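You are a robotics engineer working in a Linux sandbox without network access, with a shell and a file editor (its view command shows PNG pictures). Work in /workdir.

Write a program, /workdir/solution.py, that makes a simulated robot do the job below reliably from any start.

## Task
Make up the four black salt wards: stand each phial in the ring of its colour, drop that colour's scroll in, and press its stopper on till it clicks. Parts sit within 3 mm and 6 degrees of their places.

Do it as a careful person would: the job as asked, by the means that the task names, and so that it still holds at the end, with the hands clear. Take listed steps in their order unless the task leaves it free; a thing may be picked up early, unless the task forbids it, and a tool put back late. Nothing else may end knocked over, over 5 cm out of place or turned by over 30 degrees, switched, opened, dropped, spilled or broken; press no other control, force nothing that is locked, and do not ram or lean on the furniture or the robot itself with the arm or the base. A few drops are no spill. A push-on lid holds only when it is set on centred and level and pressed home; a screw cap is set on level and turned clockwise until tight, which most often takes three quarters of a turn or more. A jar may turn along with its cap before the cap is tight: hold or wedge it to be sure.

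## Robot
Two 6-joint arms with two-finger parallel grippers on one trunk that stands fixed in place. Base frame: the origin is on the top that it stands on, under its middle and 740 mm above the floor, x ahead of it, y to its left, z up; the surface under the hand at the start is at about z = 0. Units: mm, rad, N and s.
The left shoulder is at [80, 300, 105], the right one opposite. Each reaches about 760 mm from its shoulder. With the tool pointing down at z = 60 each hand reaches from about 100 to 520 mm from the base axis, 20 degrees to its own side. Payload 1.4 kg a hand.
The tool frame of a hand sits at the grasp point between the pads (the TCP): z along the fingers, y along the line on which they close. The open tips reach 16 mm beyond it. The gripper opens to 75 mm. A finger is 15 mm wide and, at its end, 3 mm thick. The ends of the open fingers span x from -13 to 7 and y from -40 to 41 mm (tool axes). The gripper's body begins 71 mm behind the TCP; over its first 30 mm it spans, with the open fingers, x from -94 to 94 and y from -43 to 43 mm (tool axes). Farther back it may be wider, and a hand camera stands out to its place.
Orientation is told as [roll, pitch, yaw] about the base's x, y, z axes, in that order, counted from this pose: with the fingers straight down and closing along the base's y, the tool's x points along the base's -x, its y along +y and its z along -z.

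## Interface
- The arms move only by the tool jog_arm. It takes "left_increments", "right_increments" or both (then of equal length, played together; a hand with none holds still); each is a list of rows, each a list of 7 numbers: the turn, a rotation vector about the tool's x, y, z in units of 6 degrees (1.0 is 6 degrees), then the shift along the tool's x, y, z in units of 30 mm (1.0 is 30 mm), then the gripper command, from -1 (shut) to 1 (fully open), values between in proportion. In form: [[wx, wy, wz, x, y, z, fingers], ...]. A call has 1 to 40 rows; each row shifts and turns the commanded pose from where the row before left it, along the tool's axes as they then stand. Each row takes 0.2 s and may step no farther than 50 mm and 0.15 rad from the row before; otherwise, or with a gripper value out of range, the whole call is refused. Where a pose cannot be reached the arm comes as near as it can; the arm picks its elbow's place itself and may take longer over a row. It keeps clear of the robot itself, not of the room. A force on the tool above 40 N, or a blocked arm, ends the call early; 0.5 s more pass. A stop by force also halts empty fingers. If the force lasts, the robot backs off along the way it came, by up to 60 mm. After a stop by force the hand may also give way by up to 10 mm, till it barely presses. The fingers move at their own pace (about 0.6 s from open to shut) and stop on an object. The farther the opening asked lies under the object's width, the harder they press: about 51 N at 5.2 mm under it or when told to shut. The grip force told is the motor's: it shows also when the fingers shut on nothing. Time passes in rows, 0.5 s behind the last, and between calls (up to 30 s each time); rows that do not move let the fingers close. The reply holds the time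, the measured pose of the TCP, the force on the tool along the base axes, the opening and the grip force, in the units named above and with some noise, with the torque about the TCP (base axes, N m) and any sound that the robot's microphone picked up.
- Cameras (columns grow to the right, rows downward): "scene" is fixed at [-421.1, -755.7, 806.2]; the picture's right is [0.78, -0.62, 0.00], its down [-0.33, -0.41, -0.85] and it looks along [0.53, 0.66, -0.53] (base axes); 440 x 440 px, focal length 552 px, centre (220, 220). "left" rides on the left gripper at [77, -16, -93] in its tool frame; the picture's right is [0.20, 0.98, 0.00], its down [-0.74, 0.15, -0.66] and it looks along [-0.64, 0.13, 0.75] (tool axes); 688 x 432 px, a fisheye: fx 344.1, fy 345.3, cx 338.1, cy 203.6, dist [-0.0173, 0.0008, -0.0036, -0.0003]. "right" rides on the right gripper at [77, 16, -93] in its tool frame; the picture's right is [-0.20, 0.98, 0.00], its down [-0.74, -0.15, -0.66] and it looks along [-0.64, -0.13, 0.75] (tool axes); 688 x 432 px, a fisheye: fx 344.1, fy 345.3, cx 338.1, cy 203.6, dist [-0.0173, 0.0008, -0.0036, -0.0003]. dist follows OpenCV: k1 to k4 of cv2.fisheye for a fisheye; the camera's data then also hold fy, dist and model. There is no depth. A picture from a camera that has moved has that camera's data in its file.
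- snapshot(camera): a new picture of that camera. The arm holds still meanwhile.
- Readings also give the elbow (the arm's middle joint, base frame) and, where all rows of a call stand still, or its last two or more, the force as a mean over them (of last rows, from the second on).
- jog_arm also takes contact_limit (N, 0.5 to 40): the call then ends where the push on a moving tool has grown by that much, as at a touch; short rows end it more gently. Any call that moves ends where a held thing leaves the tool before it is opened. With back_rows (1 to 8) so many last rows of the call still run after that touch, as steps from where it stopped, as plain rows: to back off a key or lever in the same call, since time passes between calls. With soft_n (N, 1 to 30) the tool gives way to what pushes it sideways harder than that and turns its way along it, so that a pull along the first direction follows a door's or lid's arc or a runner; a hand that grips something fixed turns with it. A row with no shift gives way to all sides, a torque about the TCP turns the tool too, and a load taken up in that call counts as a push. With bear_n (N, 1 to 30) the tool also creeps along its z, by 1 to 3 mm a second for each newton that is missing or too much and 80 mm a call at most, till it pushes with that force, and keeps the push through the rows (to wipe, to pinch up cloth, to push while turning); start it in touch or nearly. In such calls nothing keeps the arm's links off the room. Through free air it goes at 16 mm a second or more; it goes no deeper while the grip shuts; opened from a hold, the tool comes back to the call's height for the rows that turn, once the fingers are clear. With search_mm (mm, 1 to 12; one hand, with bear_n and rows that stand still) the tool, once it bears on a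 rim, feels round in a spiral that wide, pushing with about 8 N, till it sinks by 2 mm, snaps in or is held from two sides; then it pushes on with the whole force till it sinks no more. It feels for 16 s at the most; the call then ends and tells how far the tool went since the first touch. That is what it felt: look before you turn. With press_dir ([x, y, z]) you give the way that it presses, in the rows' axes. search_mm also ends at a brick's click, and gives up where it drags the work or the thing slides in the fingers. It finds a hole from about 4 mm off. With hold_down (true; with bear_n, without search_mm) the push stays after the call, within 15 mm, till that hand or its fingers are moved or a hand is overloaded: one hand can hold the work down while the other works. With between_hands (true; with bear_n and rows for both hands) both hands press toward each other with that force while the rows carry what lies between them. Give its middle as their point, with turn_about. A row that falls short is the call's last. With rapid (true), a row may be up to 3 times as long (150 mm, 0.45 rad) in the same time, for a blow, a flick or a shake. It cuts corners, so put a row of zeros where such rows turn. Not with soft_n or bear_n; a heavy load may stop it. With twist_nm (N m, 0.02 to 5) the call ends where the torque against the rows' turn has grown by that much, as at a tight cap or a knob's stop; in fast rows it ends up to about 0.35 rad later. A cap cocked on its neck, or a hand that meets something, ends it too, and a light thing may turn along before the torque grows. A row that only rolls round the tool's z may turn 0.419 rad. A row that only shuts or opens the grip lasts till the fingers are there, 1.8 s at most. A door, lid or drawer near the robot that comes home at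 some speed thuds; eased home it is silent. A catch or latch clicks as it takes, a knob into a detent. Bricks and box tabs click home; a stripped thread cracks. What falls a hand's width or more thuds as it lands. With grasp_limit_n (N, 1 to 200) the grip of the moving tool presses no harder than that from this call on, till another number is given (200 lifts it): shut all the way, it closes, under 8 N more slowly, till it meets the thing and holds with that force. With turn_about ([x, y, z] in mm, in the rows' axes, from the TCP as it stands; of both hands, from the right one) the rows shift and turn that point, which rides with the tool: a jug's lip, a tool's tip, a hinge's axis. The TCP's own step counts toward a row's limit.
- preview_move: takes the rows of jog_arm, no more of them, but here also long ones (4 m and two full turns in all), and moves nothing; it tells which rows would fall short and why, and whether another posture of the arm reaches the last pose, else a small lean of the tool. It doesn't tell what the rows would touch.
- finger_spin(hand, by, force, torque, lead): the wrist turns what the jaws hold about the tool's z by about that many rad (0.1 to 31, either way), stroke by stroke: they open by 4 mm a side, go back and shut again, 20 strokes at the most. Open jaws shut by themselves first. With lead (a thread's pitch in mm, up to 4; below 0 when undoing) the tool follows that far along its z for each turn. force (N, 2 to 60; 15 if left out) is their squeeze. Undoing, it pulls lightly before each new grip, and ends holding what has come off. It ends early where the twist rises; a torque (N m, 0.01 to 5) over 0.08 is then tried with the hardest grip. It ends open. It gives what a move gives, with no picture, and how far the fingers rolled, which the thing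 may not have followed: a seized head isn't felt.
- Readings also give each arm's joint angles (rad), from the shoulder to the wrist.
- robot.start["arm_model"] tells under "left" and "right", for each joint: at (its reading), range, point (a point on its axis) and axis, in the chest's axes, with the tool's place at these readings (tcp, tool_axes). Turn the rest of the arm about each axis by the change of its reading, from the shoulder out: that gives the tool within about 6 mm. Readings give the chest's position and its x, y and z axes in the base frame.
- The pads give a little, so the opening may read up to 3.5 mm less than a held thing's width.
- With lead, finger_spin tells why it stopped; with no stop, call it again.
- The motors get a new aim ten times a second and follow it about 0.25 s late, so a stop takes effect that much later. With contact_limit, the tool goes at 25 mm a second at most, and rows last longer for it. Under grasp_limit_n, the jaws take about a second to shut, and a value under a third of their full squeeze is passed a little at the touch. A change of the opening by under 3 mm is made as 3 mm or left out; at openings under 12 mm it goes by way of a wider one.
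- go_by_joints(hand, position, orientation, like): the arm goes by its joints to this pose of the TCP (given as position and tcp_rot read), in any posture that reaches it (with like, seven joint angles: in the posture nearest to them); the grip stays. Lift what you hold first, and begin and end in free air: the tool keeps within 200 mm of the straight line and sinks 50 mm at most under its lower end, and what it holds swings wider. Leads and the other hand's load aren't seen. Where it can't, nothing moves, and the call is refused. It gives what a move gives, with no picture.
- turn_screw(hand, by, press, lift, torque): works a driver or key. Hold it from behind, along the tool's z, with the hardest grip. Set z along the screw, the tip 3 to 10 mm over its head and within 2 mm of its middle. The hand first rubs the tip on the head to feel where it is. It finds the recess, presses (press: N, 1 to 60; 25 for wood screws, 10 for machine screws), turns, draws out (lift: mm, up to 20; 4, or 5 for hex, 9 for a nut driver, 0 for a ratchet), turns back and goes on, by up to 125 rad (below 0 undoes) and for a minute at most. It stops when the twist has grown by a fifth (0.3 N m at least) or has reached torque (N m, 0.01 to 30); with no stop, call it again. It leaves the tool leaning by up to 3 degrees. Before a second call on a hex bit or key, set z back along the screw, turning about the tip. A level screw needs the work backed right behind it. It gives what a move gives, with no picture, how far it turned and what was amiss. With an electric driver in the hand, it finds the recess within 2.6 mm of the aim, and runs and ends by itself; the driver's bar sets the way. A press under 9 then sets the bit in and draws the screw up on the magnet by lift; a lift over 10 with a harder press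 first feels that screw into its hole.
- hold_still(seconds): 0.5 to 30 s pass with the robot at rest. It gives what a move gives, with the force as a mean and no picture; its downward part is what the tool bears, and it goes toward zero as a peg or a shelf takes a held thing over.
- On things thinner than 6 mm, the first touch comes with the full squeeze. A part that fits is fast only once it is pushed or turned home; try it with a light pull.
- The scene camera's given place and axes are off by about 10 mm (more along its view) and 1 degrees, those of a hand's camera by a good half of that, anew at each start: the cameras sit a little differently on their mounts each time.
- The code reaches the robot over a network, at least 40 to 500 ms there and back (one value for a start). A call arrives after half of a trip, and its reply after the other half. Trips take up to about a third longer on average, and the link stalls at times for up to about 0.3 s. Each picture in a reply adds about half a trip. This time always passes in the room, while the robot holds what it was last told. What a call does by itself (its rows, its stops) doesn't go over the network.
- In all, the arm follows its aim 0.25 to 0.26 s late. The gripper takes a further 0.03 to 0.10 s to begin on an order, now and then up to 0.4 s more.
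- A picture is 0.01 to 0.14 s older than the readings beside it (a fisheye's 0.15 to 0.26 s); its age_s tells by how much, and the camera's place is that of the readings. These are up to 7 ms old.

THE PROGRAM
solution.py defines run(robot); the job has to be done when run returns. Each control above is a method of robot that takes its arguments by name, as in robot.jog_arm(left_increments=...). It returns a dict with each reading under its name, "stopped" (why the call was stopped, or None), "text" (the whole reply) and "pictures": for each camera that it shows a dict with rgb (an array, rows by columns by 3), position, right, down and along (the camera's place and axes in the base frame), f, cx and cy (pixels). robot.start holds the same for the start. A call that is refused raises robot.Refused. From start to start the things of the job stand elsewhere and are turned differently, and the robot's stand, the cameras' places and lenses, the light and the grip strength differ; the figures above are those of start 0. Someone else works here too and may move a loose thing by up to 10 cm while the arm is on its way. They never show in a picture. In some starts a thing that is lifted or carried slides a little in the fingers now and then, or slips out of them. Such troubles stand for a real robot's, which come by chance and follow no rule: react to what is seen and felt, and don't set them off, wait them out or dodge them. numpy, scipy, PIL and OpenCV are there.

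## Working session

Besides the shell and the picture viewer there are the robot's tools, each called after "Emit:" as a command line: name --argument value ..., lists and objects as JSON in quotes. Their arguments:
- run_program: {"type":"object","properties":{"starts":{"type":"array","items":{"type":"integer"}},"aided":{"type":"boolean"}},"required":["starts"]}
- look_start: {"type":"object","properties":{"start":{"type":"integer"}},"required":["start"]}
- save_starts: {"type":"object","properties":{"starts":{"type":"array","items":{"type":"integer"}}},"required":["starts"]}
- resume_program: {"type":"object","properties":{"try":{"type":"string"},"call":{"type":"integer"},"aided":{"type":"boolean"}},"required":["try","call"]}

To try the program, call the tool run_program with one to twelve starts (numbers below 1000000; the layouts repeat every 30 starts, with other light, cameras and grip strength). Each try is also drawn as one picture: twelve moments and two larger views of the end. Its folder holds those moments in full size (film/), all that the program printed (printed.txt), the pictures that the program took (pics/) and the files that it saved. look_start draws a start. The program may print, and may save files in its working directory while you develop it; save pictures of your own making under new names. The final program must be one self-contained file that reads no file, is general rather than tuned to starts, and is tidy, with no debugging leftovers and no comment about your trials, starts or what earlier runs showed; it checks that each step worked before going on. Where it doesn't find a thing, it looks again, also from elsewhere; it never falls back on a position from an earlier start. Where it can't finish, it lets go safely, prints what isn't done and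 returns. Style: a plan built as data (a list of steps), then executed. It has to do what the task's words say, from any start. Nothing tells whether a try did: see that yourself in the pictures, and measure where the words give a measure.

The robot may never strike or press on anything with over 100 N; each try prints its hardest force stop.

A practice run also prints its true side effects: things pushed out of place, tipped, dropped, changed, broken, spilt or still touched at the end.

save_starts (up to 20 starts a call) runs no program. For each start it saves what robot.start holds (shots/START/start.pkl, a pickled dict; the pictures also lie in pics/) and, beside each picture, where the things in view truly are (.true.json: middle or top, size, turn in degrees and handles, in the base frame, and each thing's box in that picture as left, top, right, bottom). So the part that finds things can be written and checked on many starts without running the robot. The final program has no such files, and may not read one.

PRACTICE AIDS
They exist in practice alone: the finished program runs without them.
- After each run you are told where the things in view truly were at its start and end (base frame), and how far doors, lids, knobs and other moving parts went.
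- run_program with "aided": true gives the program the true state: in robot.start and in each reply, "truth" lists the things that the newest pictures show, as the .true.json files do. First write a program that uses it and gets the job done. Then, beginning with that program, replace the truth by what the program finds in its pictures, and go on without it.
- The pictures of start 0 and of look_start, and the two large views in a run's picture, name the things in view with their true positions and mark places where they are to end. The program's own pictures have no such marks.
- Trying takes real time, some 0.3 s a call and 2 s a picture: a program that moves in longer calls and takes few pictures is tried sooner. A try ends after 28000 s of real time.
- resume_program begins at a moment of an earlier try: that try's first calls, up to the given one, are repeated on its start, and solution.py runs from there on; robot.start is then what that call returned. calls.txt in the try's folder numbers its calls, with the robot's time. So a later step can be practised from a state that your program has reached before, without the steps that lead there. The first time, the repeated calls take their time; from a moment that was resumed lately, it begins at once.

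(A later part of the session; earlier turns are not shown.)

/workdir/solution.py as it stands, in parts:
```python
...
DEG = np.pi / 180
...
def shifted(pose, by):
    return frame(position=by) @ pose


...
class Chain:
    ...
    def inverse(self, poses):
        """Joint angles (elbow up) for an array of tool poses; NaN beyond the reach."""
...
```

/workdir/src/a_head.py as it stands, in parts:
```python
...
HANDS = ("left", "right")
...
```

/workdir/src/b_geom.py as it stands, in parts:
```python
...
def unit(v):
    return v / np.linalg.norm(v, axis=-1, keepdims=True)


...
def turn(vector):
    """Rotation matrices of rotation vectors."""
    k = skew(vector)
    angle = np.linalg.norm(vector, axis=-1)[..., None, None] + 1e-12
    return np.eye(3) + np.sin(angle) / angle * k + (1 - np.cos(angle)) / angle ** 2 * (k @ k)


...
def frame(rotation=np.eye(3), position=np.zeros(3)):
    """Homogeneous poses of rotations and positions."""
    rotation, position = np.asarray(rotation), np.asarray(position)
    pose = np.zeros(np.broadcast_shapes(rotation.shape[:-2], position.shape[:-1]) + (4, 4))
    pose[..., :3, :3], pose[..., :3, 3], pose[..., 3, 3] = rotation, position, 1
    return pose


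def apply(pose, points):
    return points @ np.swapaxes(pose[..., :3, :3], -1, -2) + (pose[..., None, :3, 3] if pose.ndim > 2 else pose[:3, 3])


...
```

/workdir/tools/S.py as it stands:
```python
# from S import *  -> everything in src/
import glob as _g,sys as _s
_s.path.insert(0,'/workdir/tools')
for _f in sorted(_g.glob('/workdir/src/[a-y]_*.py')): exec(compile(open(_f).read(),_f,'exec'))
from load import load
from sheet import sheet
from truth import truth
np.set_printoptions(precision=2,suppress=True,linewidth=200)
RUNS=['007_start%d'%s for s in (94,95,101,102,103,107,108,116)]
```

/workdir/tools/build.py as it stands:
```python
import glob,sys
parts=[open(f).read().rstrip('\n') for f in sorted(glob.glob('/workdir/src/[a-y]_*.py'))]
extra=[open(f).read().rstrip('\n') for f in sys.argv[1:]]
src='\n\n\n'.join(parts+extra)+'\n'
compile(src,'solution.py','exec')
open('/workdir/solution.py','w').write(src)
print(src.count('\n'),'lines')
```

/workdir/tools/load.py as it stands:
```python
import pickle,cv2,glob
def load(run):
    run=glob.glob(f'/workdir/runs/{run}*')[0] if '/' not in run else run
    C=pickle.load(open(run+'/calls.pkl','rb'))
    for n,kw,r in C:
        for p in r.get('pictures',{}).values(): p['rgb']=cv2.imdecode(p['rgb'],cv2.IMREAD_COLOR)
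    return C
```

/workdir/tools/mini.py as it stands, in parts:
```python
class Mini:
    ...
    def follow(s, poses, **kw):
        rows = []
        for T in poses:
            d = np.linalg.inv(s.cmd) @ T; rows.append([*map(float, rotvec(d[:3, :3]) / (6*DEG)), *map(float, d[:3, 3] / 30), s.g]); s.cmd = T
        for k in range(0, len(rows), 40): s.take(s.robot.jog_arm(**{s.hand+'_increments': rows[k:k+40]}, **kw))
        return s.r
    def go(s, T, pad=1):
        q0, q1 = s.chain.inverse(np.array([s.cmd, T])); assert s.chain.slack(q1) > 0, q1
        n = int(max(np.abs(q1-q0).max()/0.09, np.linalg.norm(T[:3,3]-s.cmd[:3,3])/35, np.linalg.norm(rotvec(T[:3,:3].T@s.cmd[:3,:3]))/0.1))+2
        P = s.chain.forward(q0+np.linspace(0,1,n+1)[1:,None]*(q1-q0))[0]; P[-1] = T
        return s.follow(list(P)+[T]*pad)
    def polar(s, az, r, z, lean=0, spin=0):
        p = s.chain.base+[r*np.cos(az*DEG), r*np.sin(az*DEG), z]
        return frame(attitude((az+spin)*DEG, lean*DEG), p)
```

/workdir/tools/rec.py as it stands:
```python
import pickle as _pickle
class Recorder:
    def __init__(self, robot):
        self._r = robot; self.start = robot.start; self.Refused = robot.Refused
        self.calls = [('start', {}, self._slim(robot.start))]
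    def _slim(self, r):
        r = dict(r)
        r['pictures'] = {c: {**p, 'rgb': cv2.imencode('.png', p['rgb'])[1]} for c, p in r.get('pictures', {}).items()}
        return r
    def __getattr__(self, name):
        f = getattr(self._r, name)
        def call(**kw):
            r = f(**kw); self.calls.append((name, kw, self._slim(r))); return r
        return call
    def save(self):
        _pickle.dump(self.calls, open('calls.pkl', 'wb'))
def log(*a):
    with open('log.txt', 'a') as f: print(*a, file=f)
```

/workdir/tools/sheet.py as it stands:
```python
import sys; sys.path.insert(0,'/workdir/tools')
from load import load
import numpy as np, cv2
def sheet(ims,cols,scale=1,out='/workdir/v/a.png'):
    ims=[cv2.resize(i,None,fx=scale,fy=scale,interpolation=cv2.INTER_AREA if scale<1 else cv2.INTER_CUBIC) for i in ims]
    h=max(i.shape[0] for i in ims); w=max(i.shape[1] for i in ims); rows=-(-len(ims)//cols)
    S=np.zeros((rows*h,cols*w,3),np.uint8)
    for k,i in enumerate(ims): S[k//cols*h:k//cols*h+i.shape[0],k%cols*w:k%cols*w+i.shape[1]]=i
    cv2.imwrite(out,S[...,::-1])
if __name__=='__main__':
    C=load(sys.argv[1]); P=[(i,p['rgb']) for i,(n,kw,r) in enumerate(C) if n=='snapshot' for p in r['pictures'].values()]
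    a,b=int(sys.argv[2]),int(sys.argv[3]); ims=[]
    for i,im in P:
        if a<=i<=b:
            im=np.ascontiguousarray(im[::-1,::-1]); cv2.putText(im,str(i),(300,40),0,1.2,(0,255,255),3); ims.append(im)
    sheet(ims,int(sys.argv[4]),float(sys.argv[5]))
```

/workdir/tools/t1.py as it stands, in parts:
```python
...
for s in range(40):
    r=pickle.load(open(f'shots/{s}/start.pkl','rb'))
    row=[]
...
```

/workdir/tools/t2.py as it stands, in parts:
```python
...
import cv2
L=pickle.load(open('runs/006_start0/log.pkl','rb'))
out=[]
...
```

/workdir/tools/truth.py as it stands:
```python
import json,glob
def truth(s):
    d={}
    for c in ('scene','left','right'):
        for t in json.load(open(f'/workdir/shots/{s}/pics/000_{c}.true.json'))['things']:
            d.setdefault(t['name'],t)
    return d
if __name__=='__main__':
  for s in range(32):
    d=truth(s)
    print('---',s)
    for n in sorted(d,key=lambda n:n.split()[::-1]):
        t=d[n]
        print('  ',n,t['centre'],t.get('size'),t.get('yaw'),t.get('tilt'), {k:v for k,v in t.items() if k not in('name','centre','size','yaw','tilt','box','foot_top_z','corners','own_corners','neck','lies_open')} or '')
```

View /workdir/v/a.png

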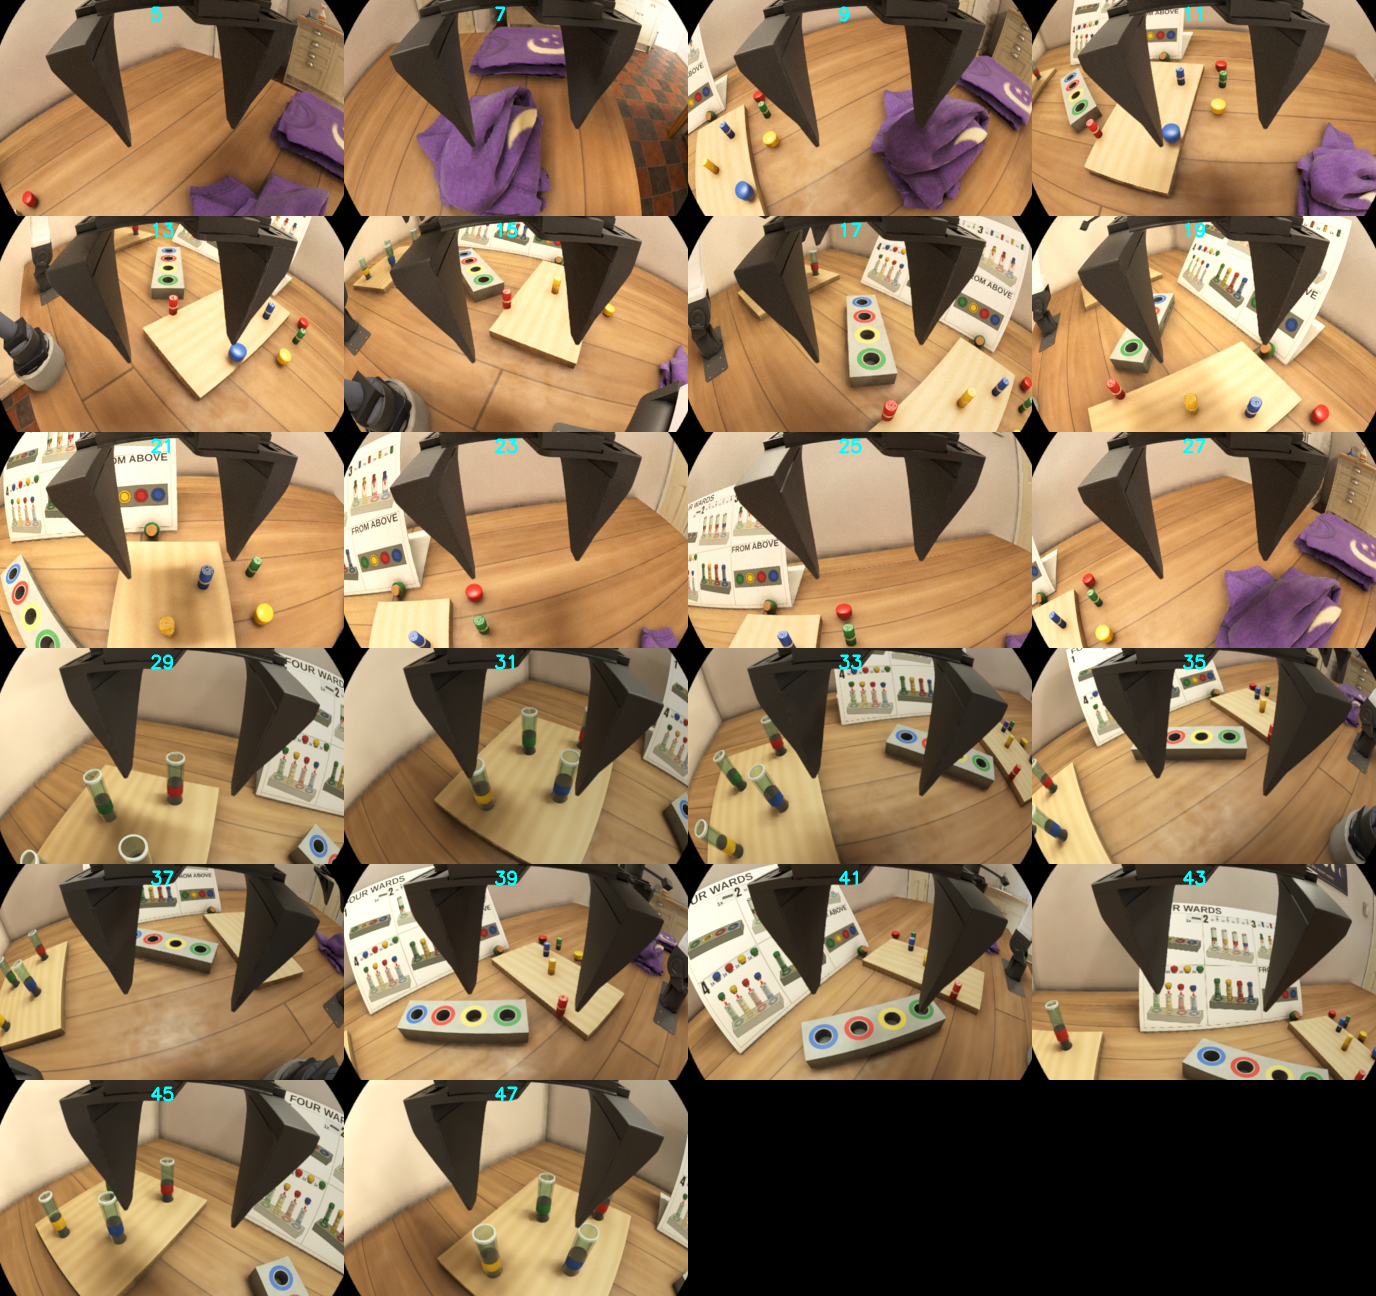

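```bash
cd /workdir && python3 - <<'E'
import sys; sys.path.insert(0,'tools')
from S import *
ims=[]
for run in RUNS[3:5]:
    C=load(run)
    ims.append(cv2.resize(C[0][2]['pictures']['scene']['rgb'],(432,432)))
    ims.append(cv2.resize(cv2.imread(f'runs/{run}/film/07_'+[f for f in __import__('os').listdir(f'runs/{run}/film') if f.startswith('07')][0][3:])[...,::-1],(432,432)))
    for i in (31,): ims.append(C[i][2]['pictures']['left']['rgb'][::-1,::-1])
    print({t['name']:(t['centre'],t.get('size')) for r in C for t in r[2].get('truth',[]) if not any(k in t['name'] for k in('phial','scroll','stopper'))})
sheet(ims,3,0.8)
E
```

```text
{'soapstone holder': ([388.0, -162.0, 16.0], [224.0, 68.0, 32.0]), 'purple t-shirt': ([190.0, -790.0, 26.0], None), 'ward set leaflet': ([617.0, -184.0, 133.0], [420.0, 193.0, 265.0])}
{'soapstone holder': ([363.0, -166.0, 16.0], [224.0, 68.0, 32.0]), 'purple t-shirt': ([190.0, -790.0, 26.0], None), 'ward set leaflet': ([626.0, -226.0, 133.0], [420.0, 193.0, 265.0])}
```

View /workdir/v/a.png

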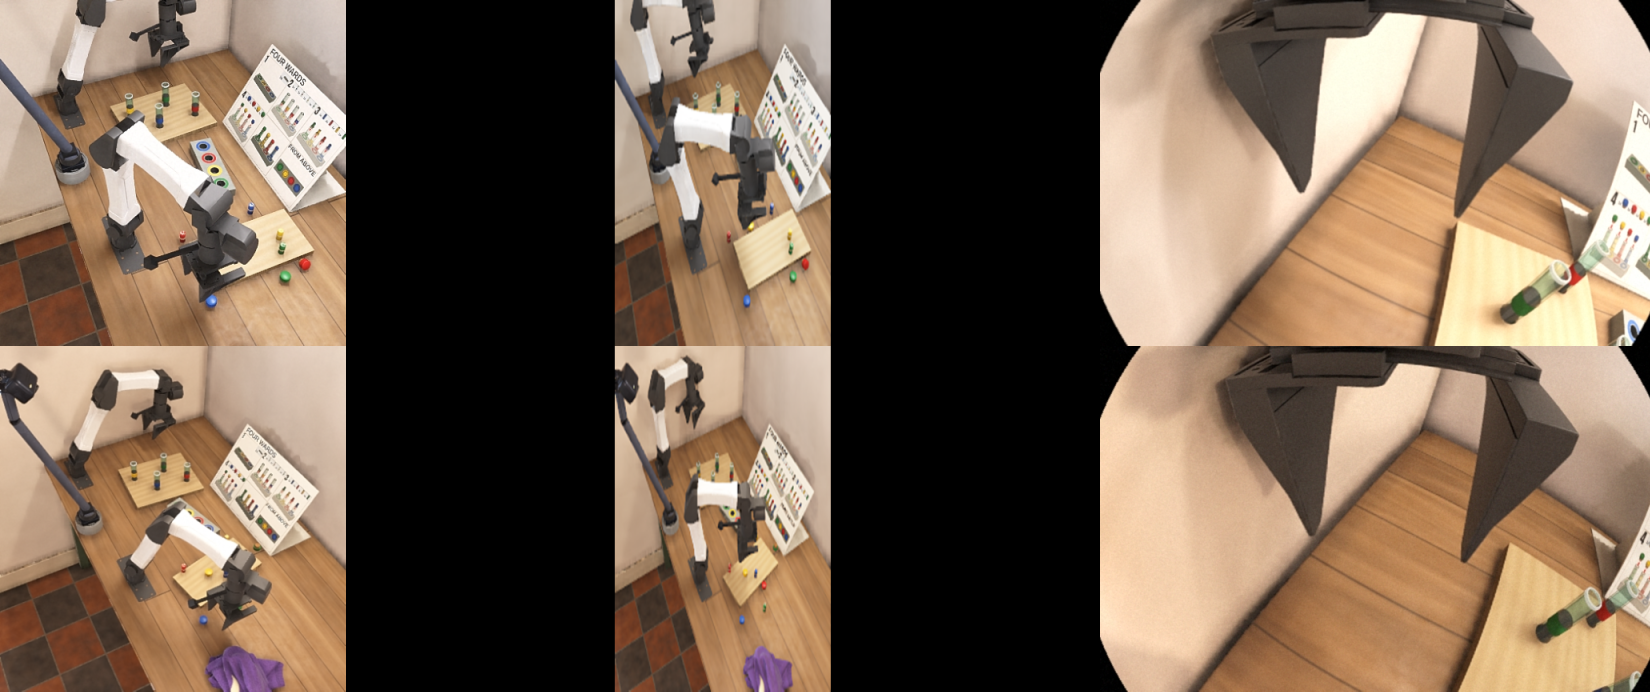

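```bash
cd /workdir
mkdir -p exp && cat > exp/e1.py <<'E'
def run(robot):
    robot=Recorder(robot)
    try:
        R=Mini(robot,'right')
        R.go(R.polar(0,330,160,15)); R.go(R.polar(20,400,150,20))
        def step(d,pad=0):
            T=shifted(R.cmd,d); R.follow([T]*(1+pad)); qc=R.chain.inverse(R.cmd[None])[0]; qr=R.chain.inverse(R.read[None])[0]
            log(d,pad,'err',np.round(R.read[:3,3]-R.cmd[:3,3],1),'lag',np.round((qr-qc)/DEG,2),'pos',np.round(R.read[:3,3],1),R.r['t'],R.r['right_contact_force'])
        for k in range(3): step([0,0,0],3)
        for d in ([0,1,0],[0,-1,0],[1,0,0],[-1,0,0],[0,0,-1],[0,0,1]):
            for k in range(8): step(d)
        for d in ([0,0,-10],[0,0,-10],[0,0,-10],[0,0,10],[0,0,10],[0,5,0],[0,-5,0]): step(d); step([0,0,0],2)
    finally:
        robot.save()
E
python3 tools/build.py tools/rec.py tools/mini.py exp/e1.py
```

```text
199 lines
```

Emit:
run_program --starts '[0]' --aided true

```text
start 0: the program ran to its end; ended at 74 s after 67 calls; force stops 0; side effects: none; picture: runs/008_start0/film.png
truly, at the start (base frame, mm): soapstone holder middle [338.0, 138.0, 16.0], turned -5.0 degrees; green phial middle [381.0, 440.0, 54.0], turned -92.0 degrees; green scroll middle [445.0, -171.0, 36.0], turned 102.0 degrees; yellow phial middle [249.0, 444.0, 54.0], turned -92.0 degrees; yellow scroll middle [410.0, -274.0, 18.0], turned 116.0 degrees; red phial middle [444.0, 348.0, 54.0], turned -92.0 degrees; red scroll middle [188.0, -72.0, 18.0], turned 101.0 degrees; blue phial middle [312.0, 352.0, 54.0], turned -92.0 degrees; blue scroll middle [341.0, -46.0, 18.0], turned -17.0 degrees; green stopper middle [519.0, -170.0, 13.0], turned -74.0 degrees; yellow stopper middle [449.0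, -113.0, 30.0], turned 59.0 degrees; red stopper middle [342.0, -232.0, 30.0], turned -147.0 degrees; phial board middle [348.0, 401.0, 9.0], turned -92.0 degrees; stopper board middle [360.0, -159.0, 9.0], turned -90.0 degrees; ward set leaflet middle [612.0, 151.0, 133.0], turned -91.0 degrees; purple t-shirt middle [190.0, -490.0, 26.0], its own corners (two of the hem, then the upper outer ends) [[102.0, -443.0, 2.0], [218.0, -561.0, 2.0], [237.0, -539.0, 16.0], [168.0, -416.0, 1.0]], the middle of its top edge [297.0, -554.0, 8.0], 20% lying open
truly, at the end (base frame, mm): soapstone holder middle [338.0, 138.0, 16.0], turned -5.0 degrees; green phial middle [381.0, 440.0, 54.0], turned -92.0 degrees; green scroll middle [445.0, -171.0, 36.0], turned 102.0 degrees; yellow phial middle [249.0, 444.0, 54.0], turned -92.0 degrees; yellow scroll middle [410.0, -274.0, 18.0], turned 116.0 degrees; red phial middle [444.0, 348.0, 54.0], turned -92.0 degrees; red scroll middle [188.0, -72.0, 18.0], turned 101.0 degrees; blue phial middle [312.0, 352.0, 54.0], turned -92.0 degrees; blue scroll middle [341.0, -46.0, 18.0], turned -17.0 degrees; green stopper middle [519.0, -170.0, 13.0], turned -74.0 degrees; yellow stopper middle [449.0, -113.0, 30.0], turned 59.0 degrees; red stopper middle [342.0, -232.0, 30.0], turned -147.0 degrees; stopper board middle [360.0, -159.0, 9.0], turned -90.0 degrees; phial board middle [348.0, 401.0, 9.0], turned -92.0 degrees; ward set leaflet middle [612.0, 151.0, 133.0], turned -91.0 degrees; purple t-shirt middle [190.0, -490.0, 26.0], its own corners (two of the hem, then the upper outer ends) [[102.0, -443.0, 2.0], [218.0, -561.0, 2.0], [237.0, -539.0, 16.0], [168.0, -416.0, 1.0]], the middle of its top edge [297.0, -554.0, 8.0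], 20% lying open
```

```bash
cd /workdir && sed 's/  */ /g' runs/008_start0/log.txt
```

```text
[0, 0, 0] 3 err [-2.3 -2.7 1.4] lag [-0.29 -0.57 0.43 0.26 0.02 0.38] pos [ 433.5 -165.9 151.4] 5.7 [-0.8, -1.2, 0.0]
[0, 0, 0] 3 err [-2.3 -2.7 1.4] lag [-0.29 -0.57 0.43 0.26 0.02 0.38] pos [ 433.5 -165.9 151.4] 7.3 [-0.9, -0.6, -0.9]
[0, 0, 0] 3 err [-2.3 -2.7 1.4] lag [-0.29 -0.57 0.43 0.26 0.02 0.38] pos [ 433.5 -165.9 151.4] 8.9 [-0.2, -0.5, -1.9]
[0, 1, 0] 0 err [-2. -3.2 0.5] lag [-0.33 -0.52 0.56 0.14 0.08 0.24] pos [ 433.8 -165.4 150.5] 9.9 [-0.9, -0.3, -0.9]
[0, 1, 0] 0 err [-1.9 -3.1 0.8] lag [-0.37 -0.6 0.62 0.04 -0.06 0.14] pos [ 433.9 -164.3 150.8] 10.9 [-1.9, 0.1, -1.4]
[0, 1, 0] 0 err [-1.8 -2.7 1. ] lag [-0.33 -0.6 0.58 0.02 -0.13 -0.03] pos [ 434. -162.9 151. ] 11.9 [-1.4, -1.4, -0.7]
[0, 1, 0] 0 err [-1.4 -2.2 1.6] lag [-0.28 -0.56 0.41 0.03 -0.15 -0.1 ] pos [ 434.4 -161.4 151.6] 12.9 [-0.8, 0.1, -0.8]
[0, 1, 0] 0 err [-0.5 -2.7 1.9] lag [-0.39 -0.45 0.2 0.08 -0.19 -0.21] pos [ 435.3 -160.9 151.9] 13.9 [-0.5, -0.7, -1.2]
[0, 1, 0] 0 err [-0.6 -2. 1.5] lag [-0.3 -0.43 0.27 -0.01 -0.21 -0.28] pos [ 435.2 -159.2 151.5] 14.9 [-0.9, -0.6, -0.1]
[0, 1, 0] 0 err [-0.6 -3. 1.5] lag [-0.44 -0.52 0.39 -0.04 -0.26 -0.41] pos [ 435.2 -159.2 151.5] 16.0 [-0.8, -1.0, -1.3]
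[0, 1, 0] 0 err [-0.7 -3.5 1.5] lag [-0.5 -0.58 0.48 -0.07 -0.28 -0.47] pos [ 435.1 -158.7 151.5] 16.9 [-1.9, 0.4, -0.4]
[0, -1, 0] 0 err [-0.7 -2.5 1.5] lag [-0.36 -0.5 0.36 -0.04 -0.23 -0.34] pos [ 435.1 -158.7 151.5] 17.9 [-0.7, -0.2, 0.0]
[0, -1, 0] 0 err [-0.7 -1.8 1.6] lag [-0.26 -0.43 0.25 0.01 -0.2 -0.25] pos [ 435.1 -159. 151.6] 18.9 [-0.3, -0.1, 0.3]
[0, -1, 0] 0 err [-0.5 -1.1 1.6] lag [-0.18 -0.38 0.19 -0.04 -0.15 -0.11] pos [ 435.3 -159.3 151.6] 19.9 [-0.7, 0.1, 0.8]
[0, -1, 0] 0 err [-0.4 -0.8 1.6] lag [-0.14 -0.33 0.13 -0.02 -0.14 -0.07] pos [ 435.4 -160. 151.6] 21.1 [-0.8, 0.0, 0.1]
[0, -1, 0] 0 err [-0.3 -0. 1.8] lag [-0.03 -0.23 -0.06 0.07 -0.06 0.14] pos [ 435.5 -160.2 151.8] 22.0 [-1.4, 0.0, -0.4]
[0, -1, 0] 0 err [-0.1 0.7 1.9] lag [ 0.06 -0.13 -0.23 0.13 -0.03 0.22] pos [ 435.7 -160.5 151.9] 23.1 [-0.8, 0.5, 0.5]
[0, -1, 0] 0 err [-0.1 1.5 1.8] lag [ 0.2 -0. -0.38 0.22 0.11 0.46] pos [ 435.7 -160.7 151.8] 24.1 [-0.4, 1.5, 0.2]
[0, -1, 0] 0 err [0. 1.7 1.9] lag [ 0.19 0.04 -0.46 0.26 0.01 0.35] pos [ 435.8 -161.5 151.9] 25.1 [-0.6, 0.3, -0.1]
[1, 0, 0] 0 err [-1. 1.6 1.7] lag [ 0.23 -0.2 -0.08 0.12 0.03 0.38] pos [ 435.8 -161.6 151.7] 26.0 [-1.0, -0.2, -0.5]
[1, 0, 0] 0 err [-1.5 1. 1.4] lag [ 0.17 -0.38 0.23 -0.01 0. 0.33] pos [ 436.3 -162.2 151.4] 27.1 [-1.8, -0.8, -0.5]
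[1, 0, 0] 0 err [-2.5 1.1 1.2] lag [ 0.24 -0.55 0.5 -0.06 0.03 0.39] pos [ 436.3 -162.1 151.2] 28.1 [-0.5, -0.3, -0.3]
[1, 0, 0] 0 err [-0.7 1.9 1.3] lag [ 0.26 -0.25 0.09 -0.12 0.08 0.52] pos [ 439.1 -161.3 151.3] 29.1 [-1.8, -0.1, -1.2]
[1, 0, 0] 0 err [-0.1 2.2 1.7] lag [ 0.27 -0.13 -0.16 -0.06 0.04 0.41] pos [ 440.7 -161. 151.7] 30.1 [-0.6, -1.1, -0.8]
[1, 0, 0] 0 err [-1.1 2.2 1.7] lag [ 0.32 -0.42 0.26 -0.23 0.1 0.57] pos [ 440.7 -161. 151.7] 31.1 [-0.6, -0.6, -0.5]
[1, 0, 0] 0 err [-1.1 1.7 2.1] lag [ 0.3 -0.45 0.21 -0.15 0.2 0.55] pos [ 441.7 -161.5 152.1] 32.1 [-1.4, -1.0, -0.6]
[1, 0, 0] 0 err [-0.9 1.8 1.9] lag [ 0.3 -0.41 0.19 -0.18 0.2 0.56] pos [ 442.9 -161.4 151.9] 33.1 [-1.7, 0.3, -0.6]
[-1, 0, 0] 0 err [0.1 1.8 2.1] lag [ 0.25 -0.16 -0.19 -0.04 0.19 0.51] pos [ 442.9 -161.4 152.1] 34.1 [-0.4, -0.6, 0.5]
[-1, 0, 0] 0 err [1.1 1.9 2.3] lag [ 0.22 0.09 -0.59 0.1 0.17 0.48] pos [ 442.9 -161.3 152.3] 35.1 [0.3, 0.8, 0.2]
[-1, 0, 0] 0 err [0.9 1.8 0.5] lag [ 0.21 0.33 -0.56 0.18 0.13 0.36] pos [ 441.7 -161.4 150.5] 36.1 [0.3, 0.4, 1.4]
[-1, 0, 0] 0 err [ 0.6 1.6 -1.7] lag [ 0.2 0.52 -0.38 0.15 0.13 0.35] pos [ 440.4 -161.6 148.3] 37.1 [1.6, 0.2, 0.6]
[-1, 0, 0] 0 err [ 0.1 0.7 -4.3] lag [ 0.1 0.78 -0.22 0.24 0.09 0.26] pos [ 438.9 -162.5 145.7] 38.1 [-0.2, -0.4, 1.0]
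[-1, 0, 0] 0 err [ 0.8 1. -3.5] lag [ 0.1 0.88 -0.51 0.33 0.09 0.26] pos [ 438.6 -162.2 146.5] 39.1 [1.9, 1.0, -0.6]
[-1, 0, 0] 0 err [ 0.2 0.6 -3. ] lag [ 0.08 0.72 -0.41 0.38 0.08 0.24] pos [ 437. -162.6 147. ] 40.1 [1.0, 0.4, 0.1]
[-1, 0, 0] 0 err [ 1.2 0.6 -3. ] lag [ 0.03 0.95 -0.72 0.46 0.07 0.19] pos [ 437. -162.6 147. ] 41.1 [0.3, 1.3, 0.2]
[0, 0, -1] 0 err [ 1. 1. -2.8] lag [ 0.09 0.95 -0.76 0.51 0.09 0.25] pos [ 436.8 -162.2 146.2] 42.1 [1.0, -0.1, 0.8]
[0, 0, -1] 0 err [ 0.4 1.6 -3.6] lag [ 0.2 0.95 -0.6 0.46 0.11 0.3 ] pos [ 436.2 -161.6 144.4] 43.1 [-1.0, -0.2, -0.3]
[0, 0, -1] 0 err [ 1.1 0.8 -2.9] lag [ 0.06 1.07 -0.93 0.66 0.08 0.22] pos [ 436.9 -162.4 144.1] 44.1 [0.7, 0.7, 0.2]
[0, 0, -1] 0 err [ 0.3 0.7 -3.8] lag [ 0.09 0.97 -0.6 0.55 0.09 0.25] pos [ 436.1 -162.5 142.2] 45.1 [0.9, -0.4, -0.4]
[0, 0, -1] 0 err [ 0.4 0.6 -3.4] lag [ 0.07 0.88 -0.55 0.47 0.08 0.23] pos [ 436.2 -162.6 141.6] 46.1 [-0.1, 0.0, 0.3]
[0, 0, -1] 0 err [ 0.9 0.6 -2.9] lag [ 0.04 1.01 -0.84 0.64 0.07 0.21] pos [ 436.7 -162.6 141.1] 47.1 [1.6, 0.3, 0.4]
[0, 0, -1] 0 err [ 0.6 0.4 -3.5] lag [ 0.03 0.91 -0.56 0.46 0.07 0.19] pos [ 436.4 -162.8 139.5] 48.1 [1.0, -0.6, -0.1]
[0, 0, -1] 0 err [ 0.9 0.6 -2.8] lag [ 0.04 1.01 -0.87 0.66 0.07 0.21] pos [ 436.7 -162.6 139.2] 49.1 [1.2, 0.8, 0.6]
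[0, 0, 1] 0 err [ 0.9 0.6 -3.8] lag [ 0.04 0.99 -0.6 0.42 0.07 0.21] pos [ 436.7 -162.6 139.2] 50.1 [1.8, 0.8, 1.0]
[0, 0, 1] 0 err [ 0.9 0.2 -4.8] lag [-0.01 0.92 -0.29 0.17 0.05 0.15] pos [ 436.7 -163. 139.2] 51.1 [0.8, -0.4, -0.7]
[0, 0, 1] 0 err [ 0.5 0.3 -5.9] lag [ 0.02 0.81 0.13 -0.13 0.06 0.18] pos [ 436.3 -162.9 139.1] 52.1 [-0.8, -0.2, -0.8]
[0, 0, 1] 0 err [ 0.1 0.4 -6.6] lag [ 0.05 0.82 0.25 -0.15 0.08 0.22] pos [ 435.9 -162.8 139.4] 53.1 [0.1, 0.2, -1.2]
[0, 0, 1] 0 err [-0.3 0.5 -6.9] lag [ 0.09 0.78 0.36 -0.17 0.11 0.31] pos [ 435.5 -162.7 140.1] 54.1 [-0.2, -0.1, -0.3]
[0, 0, 1] 0 err [ 0.2 0.8 -5.7] lag [ 0.1 0.77 0.12 -0.09 0.07 0.21] pos [ 436. -162.4 142.3] 55.1 [0.2, 0.1, -1.2]
[0, 0, 1] 0 err [ 0. 0.5 -6. ] lag [ 0.07 0.69 0.31 -0.19 0.08 0.24] pos [ 435.8 -162.7 143. ] 56.1 [-0.2, 0.1, -1.2]
[0, 0, 1] 0 err [-0.3 -0. -6.6] lag [ 0.02 0.68 0.45 -0.2 0.06 0.18] pos [ 435.5 -163.2 143.4] 57.2 [-0.7, -0.4, -0.2]
[0, 0, -10] 0 err [ 0.7 0.2 -3.5] lag [-0. 0.8 -0.4 0.29 0.06 0.16] pos [ 436.5 -163. 136.5] 58.2 [0.9, 1.0, 0.9]
[0, 0, 0] 2 err [ 0.6 0.2 -3.5] lag [ 0. 0.78 -0.37 0.28 0.06 0.17] pos [ 436.4 -163. 136.5] 59.6 [2.0, 1.1, 0.3]
[0, 0, -10] 0 err [ 0.9 -0.2 -3.8] lag [-0.07 1. -0.62 0.49 0.07 0.21] pos [ 436.7 -163.4 126.2] 60.6 [0.0, 0.4, 0.3]
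[0, 0, 0] 2 err [ 0.7 0.1 -3.8] lag [-0.02 1.03 -0.68 0.57 0.07 0.21] pos [ 436.5 -163.1 126.2] 62.0 [-0.3, -0.7, 0.3]
[0, 0, -10] 0 err [ 0. -0. -4.3] lag [ 0.01 0.89 -0.36 0.4 0.08 0.23] pos [ 435.8 -163.2 115.7] 63.0 [2.2, 0.9, 0.9]
[0, 0, 0] 2 err [-0.1 0.3 -4.4] lag [ 0.05 0.89 -0.34 0.38 0.09 0.27] pos [ 435.7 -162.9 115.6] 64.4 [1.6, 1.0, 1.0]
[0, 0, 10] 0 err [-1. -0.6 -8. ] lag [-0.03 0.72 0.67 -0.3 0.05 0.14] pos [ 434.8 -163.8 122. ] 65.4 [0.1, -0.4, -1.3]
[0, 0, 0] 2 err [-1. -0.5 -8. ] lag [-0.02 0.73 0.66 -0.3 0.05 0.15] pos [ 434.8 -163.7 122. ] 66.8 [0.3, 0.4, -1.0]
[0, 0, 10] 0 err [ 0.3 0.1 -5.3] lag [ 0. 0.49 0.47 -0.44 0.06 0.17] pos [ 436.1 -163.1 134.7] 67.8 [-0.1, 0.7, -0.8]
[0, 0, 0] 2 err [ 0.3 0.1 -5.2] lag [ 0. 0.49 0.44 -0.41 0.06 0.17] pos [ 436.1 -163.1 134.8] 69.2 [0.0, -0.3, 0.0]
[0, 5, 0] 0 err [ 1.2 -2.8 -1.8] lag [-0.49 0.11 0.24 -0.23 -0.2 -0.24] pos [ 437. -161. 138.2] 70.2 [-0.7, -0.8, 0.4]
[0, 0, 0] 2 err [ 1.2 -2.8 -1.8] lag [-0.49 0.11 0.24 -0.23 -0.2 -0.24] pos [ 437. -161. 138.2] 71.6 [-1.6, -0.9, -0.1]
[0, -5, 0] 0 err [ 1.8 0.3 -1.7] lag [-0.09 0.51 -0.33 -0.07 -0.05 0.19] pos [ 437.6 -162.9 138.3] 72.6 [1.7, 0.0, -0.7]
[0, 0, 0] 2 err [ 1.8 0.3 -1.8] lag [-0.04 0.51 -0.3 -0.09 0.09 0.24] pos [ 437.6 -162.9 138.2] 74.0 [0.1, 0.4, -0.2]
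```

```bash
cd /workdir && python3 - <<'E'
import sys; sys.path.insert(0,'tools')
from S import *
import pickle
M=[]
for run in RUNS:
    C=load(run)
    for h in HANDS:
        P=[]; 
        for i,(n,kw,r) in enumerate(C):
            if n=='snapshot' and kw['camera']==h: P.append((r['pictures'][h],C[i-1][2]))
        mean=np.mean([p['rgb'].astype(np.float32) for p,_ in P],0)
        mounts=[]
        for p,r in P:
            rd=frame(Rotation.from_euler('xyz', r[h+'_tcp_rot']).as_matrix() @ np.diag([-1., 1, -1]), r[h+'_position'])
            cp=frame(np.stack([p['right'],p['down'],p['along']],1),p['position'])
            m=np.linalg.inv(rd)@cp; mounts.append(np.r_[m[:3,3],Rotation.from_matrix(m[:3,:3]).as_euler('xyz',degrees=True)])
        print(run,h,np.mean(mounts,0),np.std(mounts,0),np.mean([r[h+'_gripper_width'] for _,r in P]).round(1),p['f'],p['fy'],p['cx'],p['cy'])
        M.append(dict(h=h,img=mean,pic={k:v for k,v in p.items() if k!='rgb'},mount=np.mean(mounts,0),w=np.mean([r[h+'_gripper_width'] for _,r in P])))
print(M[0]['pic'])
pickle.dump(M,open('v/means.pkl','wb'))
ims=[np.uint8(np.clip(255*(m['img'][::-1,::-1][100:330,150:560]/255)**.6,0,255)) for m in M[2:4]]
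sheet(ims,2,2)
E
```

```text
007_start94 left [ 77.61 -15.62 -93.81 -41.09   0.04  78.25] [0.18 0.16 0.11 0.05 0.05 0.03] 75.0 344.1 345.3 338.1 203.6
007_start94 right [ 77.28  14.52 -93.   -41.09  -0.   101.68] [0.2  0.1  0.14 0.03 0.05 0.04] 75.0 344.1 345.3 338.1 203.6
007_start95 left [ 77.68 -15.68 -93.81 -41.07  -0.1   78.25] [0.26 0.14 0.08 0.08 0.06 0.04] 74.9 344.1 345.3 338.1 203.6
007_start95 right [ 77.25  14.44 -92.96 -41.08  -0.1  101.67] [0.15 0.13 0.16 0.08 0.06 0.03] 74.9 344.1 345.3 338.1 203.6
007_start101 left [ 77.64 -15.6  -93.83 -41.05  -0.05  78.26] [0.17 0.17 0.12 0.05 0.04 0.03] 74.9 344.1 345.3 338.1 203.6
007_start101 right [ 77.15  14.45 -92.9  -41.06  -0.04 101.64] [0.17 0.14 0.15 0.03 0.04 0.03] 74.9 344.1 345.3 338.1 203.6
007_start102 left [ 77.82 -15.7  -93.8  -41.01   0.02  78.31] [0.24 0.23 0.22 0.09 0.17 0.14] 75.0 344.1 345.3 338.1 203.6
007_start102 right [ 77.28  14.41 -92.97 -41.04  -0.01 101.75] [0.16 0.19 0.18 0.03 0.03 0.05] 75.1 344.1 345.3 338.1 203.6
007_start103 left [ 77.77 -15.77 -93.74 -41.08   0.04  78.26] [0.25 0.18 0.1  0.05 0.28 0.15] 75.0 344.1 345.3 338.1 203.6
007_start103 right [ 77.3   14.44 -93.08 -41.07  -0.05 101.72] [0.19 0.25 0.14 0.08 0.03 0.04] 75.0 344.1 345.3 338.1 203.6
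007_start107 left [ 77.73 -15.66 -93.73 -41.05   0.07  78.27] [0.16 0.1  0.17 0.05 0.03 0.03] 75.1 344.1 345.3 338.1 203.6
007_start107 right [ 77.18  14.5  -93.05 -41.03   0.03 101.69] [0.17 0.15 0.15 0.06 0.04 0.03] 75.1 344.1 345.3 338.1 203.6
007_start108 left [ 77.69 -15.6  -93.72 -41.02   0.01  78.26] [0.14 0.08 0.11 0.04 0.05 0.04] 74.9 344.1 345.3 338.1 203.6
007_start108 right [ 77.2   14.46 -92.9  -41.01   0.01 101.68] [0.14 0.18 0.2  0.04 0.04 0.05] 74.9 344.1 345.3 338.1 203.6
007_start116 left [ 77.72 -15.61 -93.78 -41.14   0.02  78.32] [0.2  0.11 0.21 0.04 0.08 0.05] 75.1 344.1 345.3 338.1 203.6
007_start116 right [ 77.25  14.43 -92.95 -41.14   0.01 101.72] [0.17 0.18 0.09 0.05 0.07 0.03] 75.1 344.1 345.3 338.1 203.6
{'position': array([179.5, 350. , 249.7]), 'right': array([-0.67,  0.74, -0.03]), 'down': array([0.46, 0.44, 0.77]), 'along': array([ 0.59,  0.5 , -0.63]), 'f': 344.1, 'cx': 338.1, 'cy': 203.6, 'fy': 345.3, 'dist': array([-0.02,  0.  , -0.  , -0.  ]), 'model': 'fisheye', 'age_s': 0.229}
```

View /workdir/v/a.png

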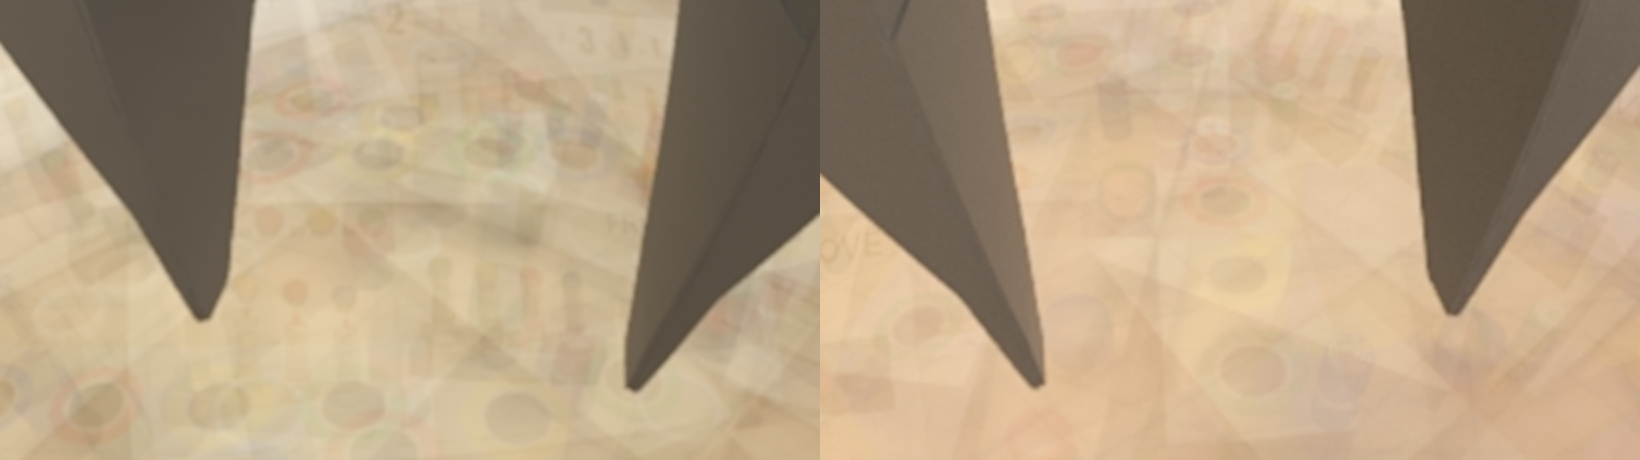

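```bash
cd /workdir && cat > src/c_camera.py <<'E'
# ---------------------------------------------------------------- pictures

def paint(rgb, colour):
    """A score that is above zero where the pixels have this colour."""
    level = np.log(rgb + np.float32(6))
    a, b = level[..., 0] - level[..., 1], level[..., 1] - level[..., 2]
    if colour == "red":
        return np.minimum(a - 0.7 * b - 0.3, 3 * (b + 0.12))
    if colour == "green":
        return np.minimum(-a - 0.15, b)
    if colour == "blue":
        return np.minimum(-b - 0.8 * a - 0.2, 2 * (-b - 0.05))
    if colour == "yellow":
        return np.minimum(b - 0.5 * a - 0.52, 3 * (0.65 - a)) - 3 * np.maximum(-a - 0.05, 0)
    if colour == "white":
        return level[..., 2] - 4.8
    return 4.6 - level.max(-1)


def normals(outline, inside):
    """Unit normals of short pieces of outline (n, 2 ends, 2), pointing away from the inside."""
    normal = unit((outline[:, 1] - outline[:, 0])[:, ::-1] * [1, -1] + 1e-9)
    return normal * np.sign(((outline[:, 0] - inside) * normal).sum(1))[:, None]


def edges(image, pixels, normal, colour, span):
    """Where the colour ends along each normal, within the span; also tells which edges are there."""
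    steps = np.arange(-span - 3, span + 3.01, 0.5)
    places = np.float32(pixels[:, None] + steps[:, None] * normal[:, None])
    profile = np.float32(cv2.remap(image, places[..., 0], places[..., 1], cv2.INTER_LINEAR))
    score = paint(profile, colour)
    inner, outer = (score[:, 2:-10] + score[:, 4:-8]) / 2, (score[:, 8:-4] + score[:, 10:-2]) / 2
    contrast = np.clip(inner, -0.5, 0.35) - np.clip(outer, -0.15, 0.8) + 0.2 * (inner - outer)
    contrast *= np.exp(-0.3 * (steps[6:-6] / span) ** 2)
    rows, best = np.arange(len(pixels)), contrast.argmax(1)
    piece = profile[rows[:, None], best[:, None] + np.arange(13)]
    beyond = piece[:, 10:12].mean(1)
    step = piece[:, 1:3].mean(1) - beyond
    share = ((piece - beyond[:, None]) * step[:, None]).sum(2) / ((step ** 2).sum(1) + 1e-6)[:, None]
    offset = steps[best + 6] + (np.clip(share[:, 2:11], 0, 1).sum(1) - 4.5) / 2
    found = (contrast[rows, best] > 0.15) & (inner[rows, best] > -0.1)
    found &= (places.min((1, 2)) > 1) & (places.max(1) < np.array(image.shape[1::-1]) - 2).all(1)
    return pixels + offset[:, None] * normal, found


class Lens:
    """A fisheye lens."""

    def __init__(self, picture):
        self.focal = np.array([picture["f"], picture["fy"]])
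        self.centre = np.array([picture["cx"], picture["cy"]])
        self.stretch = np.r_[picture["dist"][::-1], 1]

    def project(self, points):
        radius = np.hypot(points[..., 0], points[..., 1]) + 1e-9
        angle = np.minimum(np.arctan2(radius, points[..., 2]), 1.5)
        return self.centre + self.focal * points[..., :2] * (angle * np.polyval(self.stretch, angle ** 2) / radius)[..., None]

    def rays(self, pixels):
        flat = (pixels - self.centre) / self.focal
        angle = radius = np.linalg.norm(flat, axis=-1, keepdims=True) + 1e-9
        for _ in range(5):
            angle = radius / np.polyval(self.stretch, angle ** 2)
        return np.concatenate([flat * np.sin(angle) / radius, np.cos(angle)], -1)
E
cat > tools/t10.py <<'E'
from S import *
import pickle
M=pickle.load(open('v/means.pkl','rb'))
NOM={h:np.mean([m['mount'] for m in M if m['h']==h],0) for h in HANDS}
NOM={h:frame(Rotation.from_euler('xyz',v[3:],degrees=True).as_matrix(),v[:3]) for h,v in NOM.items()}
lens=Lens(M[0]['pic'])
D=[(m['h'],[(m['img'],75.0)]) for m in M]
for s in range(40):
    st=pickle.load(open(f'shots/{s}/start.pkl','rb'))
    for h in HANDS: D.append((h,[(np.float32(st['pictures'][h]['rgb']),75.0)]))
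L=pickle.load(open('runs/006_start0/log.pkl','rb'))
print([(e['cam'],e.get('tag'),e['state'][e['cam']+'_gripper_width'] if e['cam']!='scene' else 0) for e in L])
for h in HANDS:
    ims=[(np.float32(e['reply']['pictures'][h]['rgb']),e['state'][h+'_gripper_width']) for e in L if e['cam']==h and e['state'][h+'_gripper_width']>20]
    if ims: D.append((h,ims))
V0=np.array([[-40,0,-15],[-5,0,16],[5,0,16],[5,1.5,16],[3,8,-8],[1,20,-35.]])
seg=[(0,f) for f in np.linspace(.02,.95,24)]+[(1,f) for f in np.linspace(.2,.8,6)]+[(2,f) for f in (.4,.5,.6)]+[(3,f) for f in np.linspace(.1,.9,14)]+[(4,f) for f in np.linspace(.1,.9,14)]
SI=np.array([s for s,_ in seg]); SF=np.array([f for _,f in seg])[:,None]
def pts(V,w,e=0):
    P=V[SI]*(1-SF-e)+V[SI+1]*(SF+e)+[0,w/2,0]; return np.r_[P,P*[1,-1,1]]
def cam(h,x): return np.linalg.inv(frame(turn(x[3:]/100)@NOM[h][:3,:3],NOM[h][:3,3]+x[:3]))
def geo(V,w,h,x):
    c=cam(h,x); u=lens.project(apply(c,pts(V,w))); d=lens.project(apply(c,pts(V,w,.01)))-u
    n=unit(d[:,::-1]*[1,-1]); n[len(seg):]*=-1
    ins=lens.project(apply(c,np.array([-10,w/2+2,-10.])));  n*=np.sign((u[5]-ins)@n[5])
    return u,n
G=np.stack(np.meshgrid(*[np.arange(-18,18.1,2)]*3),-1).reshape(-1,3)
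X=[]
for h,ims in D:
    img,w=max(ims,key=lambda i:i[1]); u,n=geo(V0,w,h,np.zeros(6)); lg=np.log(cv2.GaussianBlur(img.max(2),(0,0),2)+6)
    U=lens.project(apply(cam(h,np.zeros(6)),pts(V0,w)[None]-G[:,None]))
    f=lambda p: cv2.remap(lg,np.float32(p[...,0]),np.float32(p[...,1]),cv2.INTER_LINEAR,borderMode=cv2.BORDER_REPLICATE)
    sc=np.clip(f(U+4*n)-f(U-4*n),-.5,.7).mean(1); X.append(np.r_[G[sc.argmax()],0,0,0])
X=np.array(X,float); V=V0.copy(); print(X.mean(0),X.std(0))
for span in (10,8,5,3,2,2):
    O=[]
    for (h,ims),x in zip(D,X):
        o=[]
        for img,w in ims:
            u,n=geo(V,w,h,x); e,g=edges(img,u,n,'dark',span); o.append((w,e,n,g))
        O.append(o)
    def res(z,raw=False):
        Vn=z[:18].reshape(6,3); Xn=z[18:].reshape(-1,6); out=[]
        for (h,_),x,o in zip(D,Xn,O):
            c=cam(h,x); out.append(np.concatenate([((lens.project(apply(c,pts(Vn,w)))-e)*n).sum(1)*g for w,e,n,g in o]))
        if raw: return out
        r=np.concatenate(out); s=max(.3,span/8); r=np.sign(r)*np.sqrt(np.log1p((r/s)**2))*.5
        sd=np.array([[10,3,.01],[5,.5,1],[5,.1,1],[5,3,1],[5,5,10],[8,10,.01]])
        return np.r_[r,((Vn-V0)/sd).ravel(),(Vn[2]-Vn[3])[[0,2]]/.1,(Xn/[6,6,6,1,1,1]).ravel()]
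    z=np.r_[V.ravel(),X.ravel()]; rows=[len(r) for r in res(z,True)]
    Sp=sparse.vstack([sparse.hstack([np.ones((sum(rows),18)),sparse.block_diag([np.ones((n,6)) for n in rows])]),sparse.hstack([np.ones((20,18)),np.zeros((20,X.size))]),sparse.hstack([np.zeros((X.size,18)),sparse.eye(X.size)])])
    from scipy.optimize._numdiff import approx_derivative,group_columns
    gr=group_columns(Sp)
    for it in range(4):
        J=approx_derivative(res,z,sparsity=(Sp,gr),method='2-point',abs_step=1e-3); z=z-np.linalg.solve((J.T@J).toarray(),J.T@res(z))*.8
    V=z[:18].reshape(6,3); X=z[18:].reshape(-1,6); R=res(z,True)
    print(span,'mad',np.median(abs(np.concatenate(R))).round(3),[np.mean([g.mean() for _,_,_,g in o]).round(2) for o in O[:16]])
print(V); 
for h in HANDS: m=np.array([d[0]==h for d in D]); print(h,X[m].mean(0),X[m].std(0))
print(X[:16]); print(X[[16,17]],X[-2:]); print([np.median(abs(r)).round(2) for r in R[:16]+R[-2:]])
E
python3 tools/t10.py
```

```text
[('left', 'yaw0', 75.1), ('left', 'yaw0 g0.3', 75.1), ('right', 'own g0.3', 48.9), ('left', 'yaw0 g-0.3', 75.1), ('right', 'own g-0.3', 25.9), ('left', 'yaw0 g-1', 75.1), ('right', 'own g-1', 0.0), ('left', 'yaw0 g1', 75.1), ('right', 'own g1', 75.1), ('left', 'yaw45', 75.1), ('left', 'yaw90', 75.1), ('left', 'yaw90 g0.3', 75.1), ('right', 'own g0.3', 48.9), ('left', 'yaw90 g-0.3', 75.1), ('right', 'own g-0.3', 25.9), ('left', 'yaw90 g-1', 75.1), ('right', 'own g-1', 0.0), ('left', 'yaw90 g1', 75.1), ('right', 'own g1', 75.1), ('left', 'yaw135', 75.1), ('left', 'yaw-45', 75.1), ('scene', '', 0), ('left', '', 75.1), ('left', '', 75.1), ('left', '', 75.1)]
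[-3.06  0.96  4.59  0.    0.    0.  ] [4.87 3.78 5.55 0.   0.   0.  ]Traceback (most recent call last):
  File "/workdir/tools/t10.py", line 51, in <module>
    Sp=sparse.vstack([sparse.hstack([np.ones((sum(rows),18)),sparse.block_diag([np.ones((n,6)) for n in rows])]),sparse.hstack([np.ones((20,18)),np.zeros((20,X.size))]),sparse.hstack([np.zeros((X.size,18)),sparse.eye(X.size)])])
                                                                                                                 ~~~~~~~~~~~~~^^^^^^^^^^^^^^^^^^^^^^^^^^^^^^^^^^^^^^^^^^
    blocks = np.asarray(blocks, dtype='object')
ValueError: could not broadcast input array from shape (20,18) into shape (20,)
```

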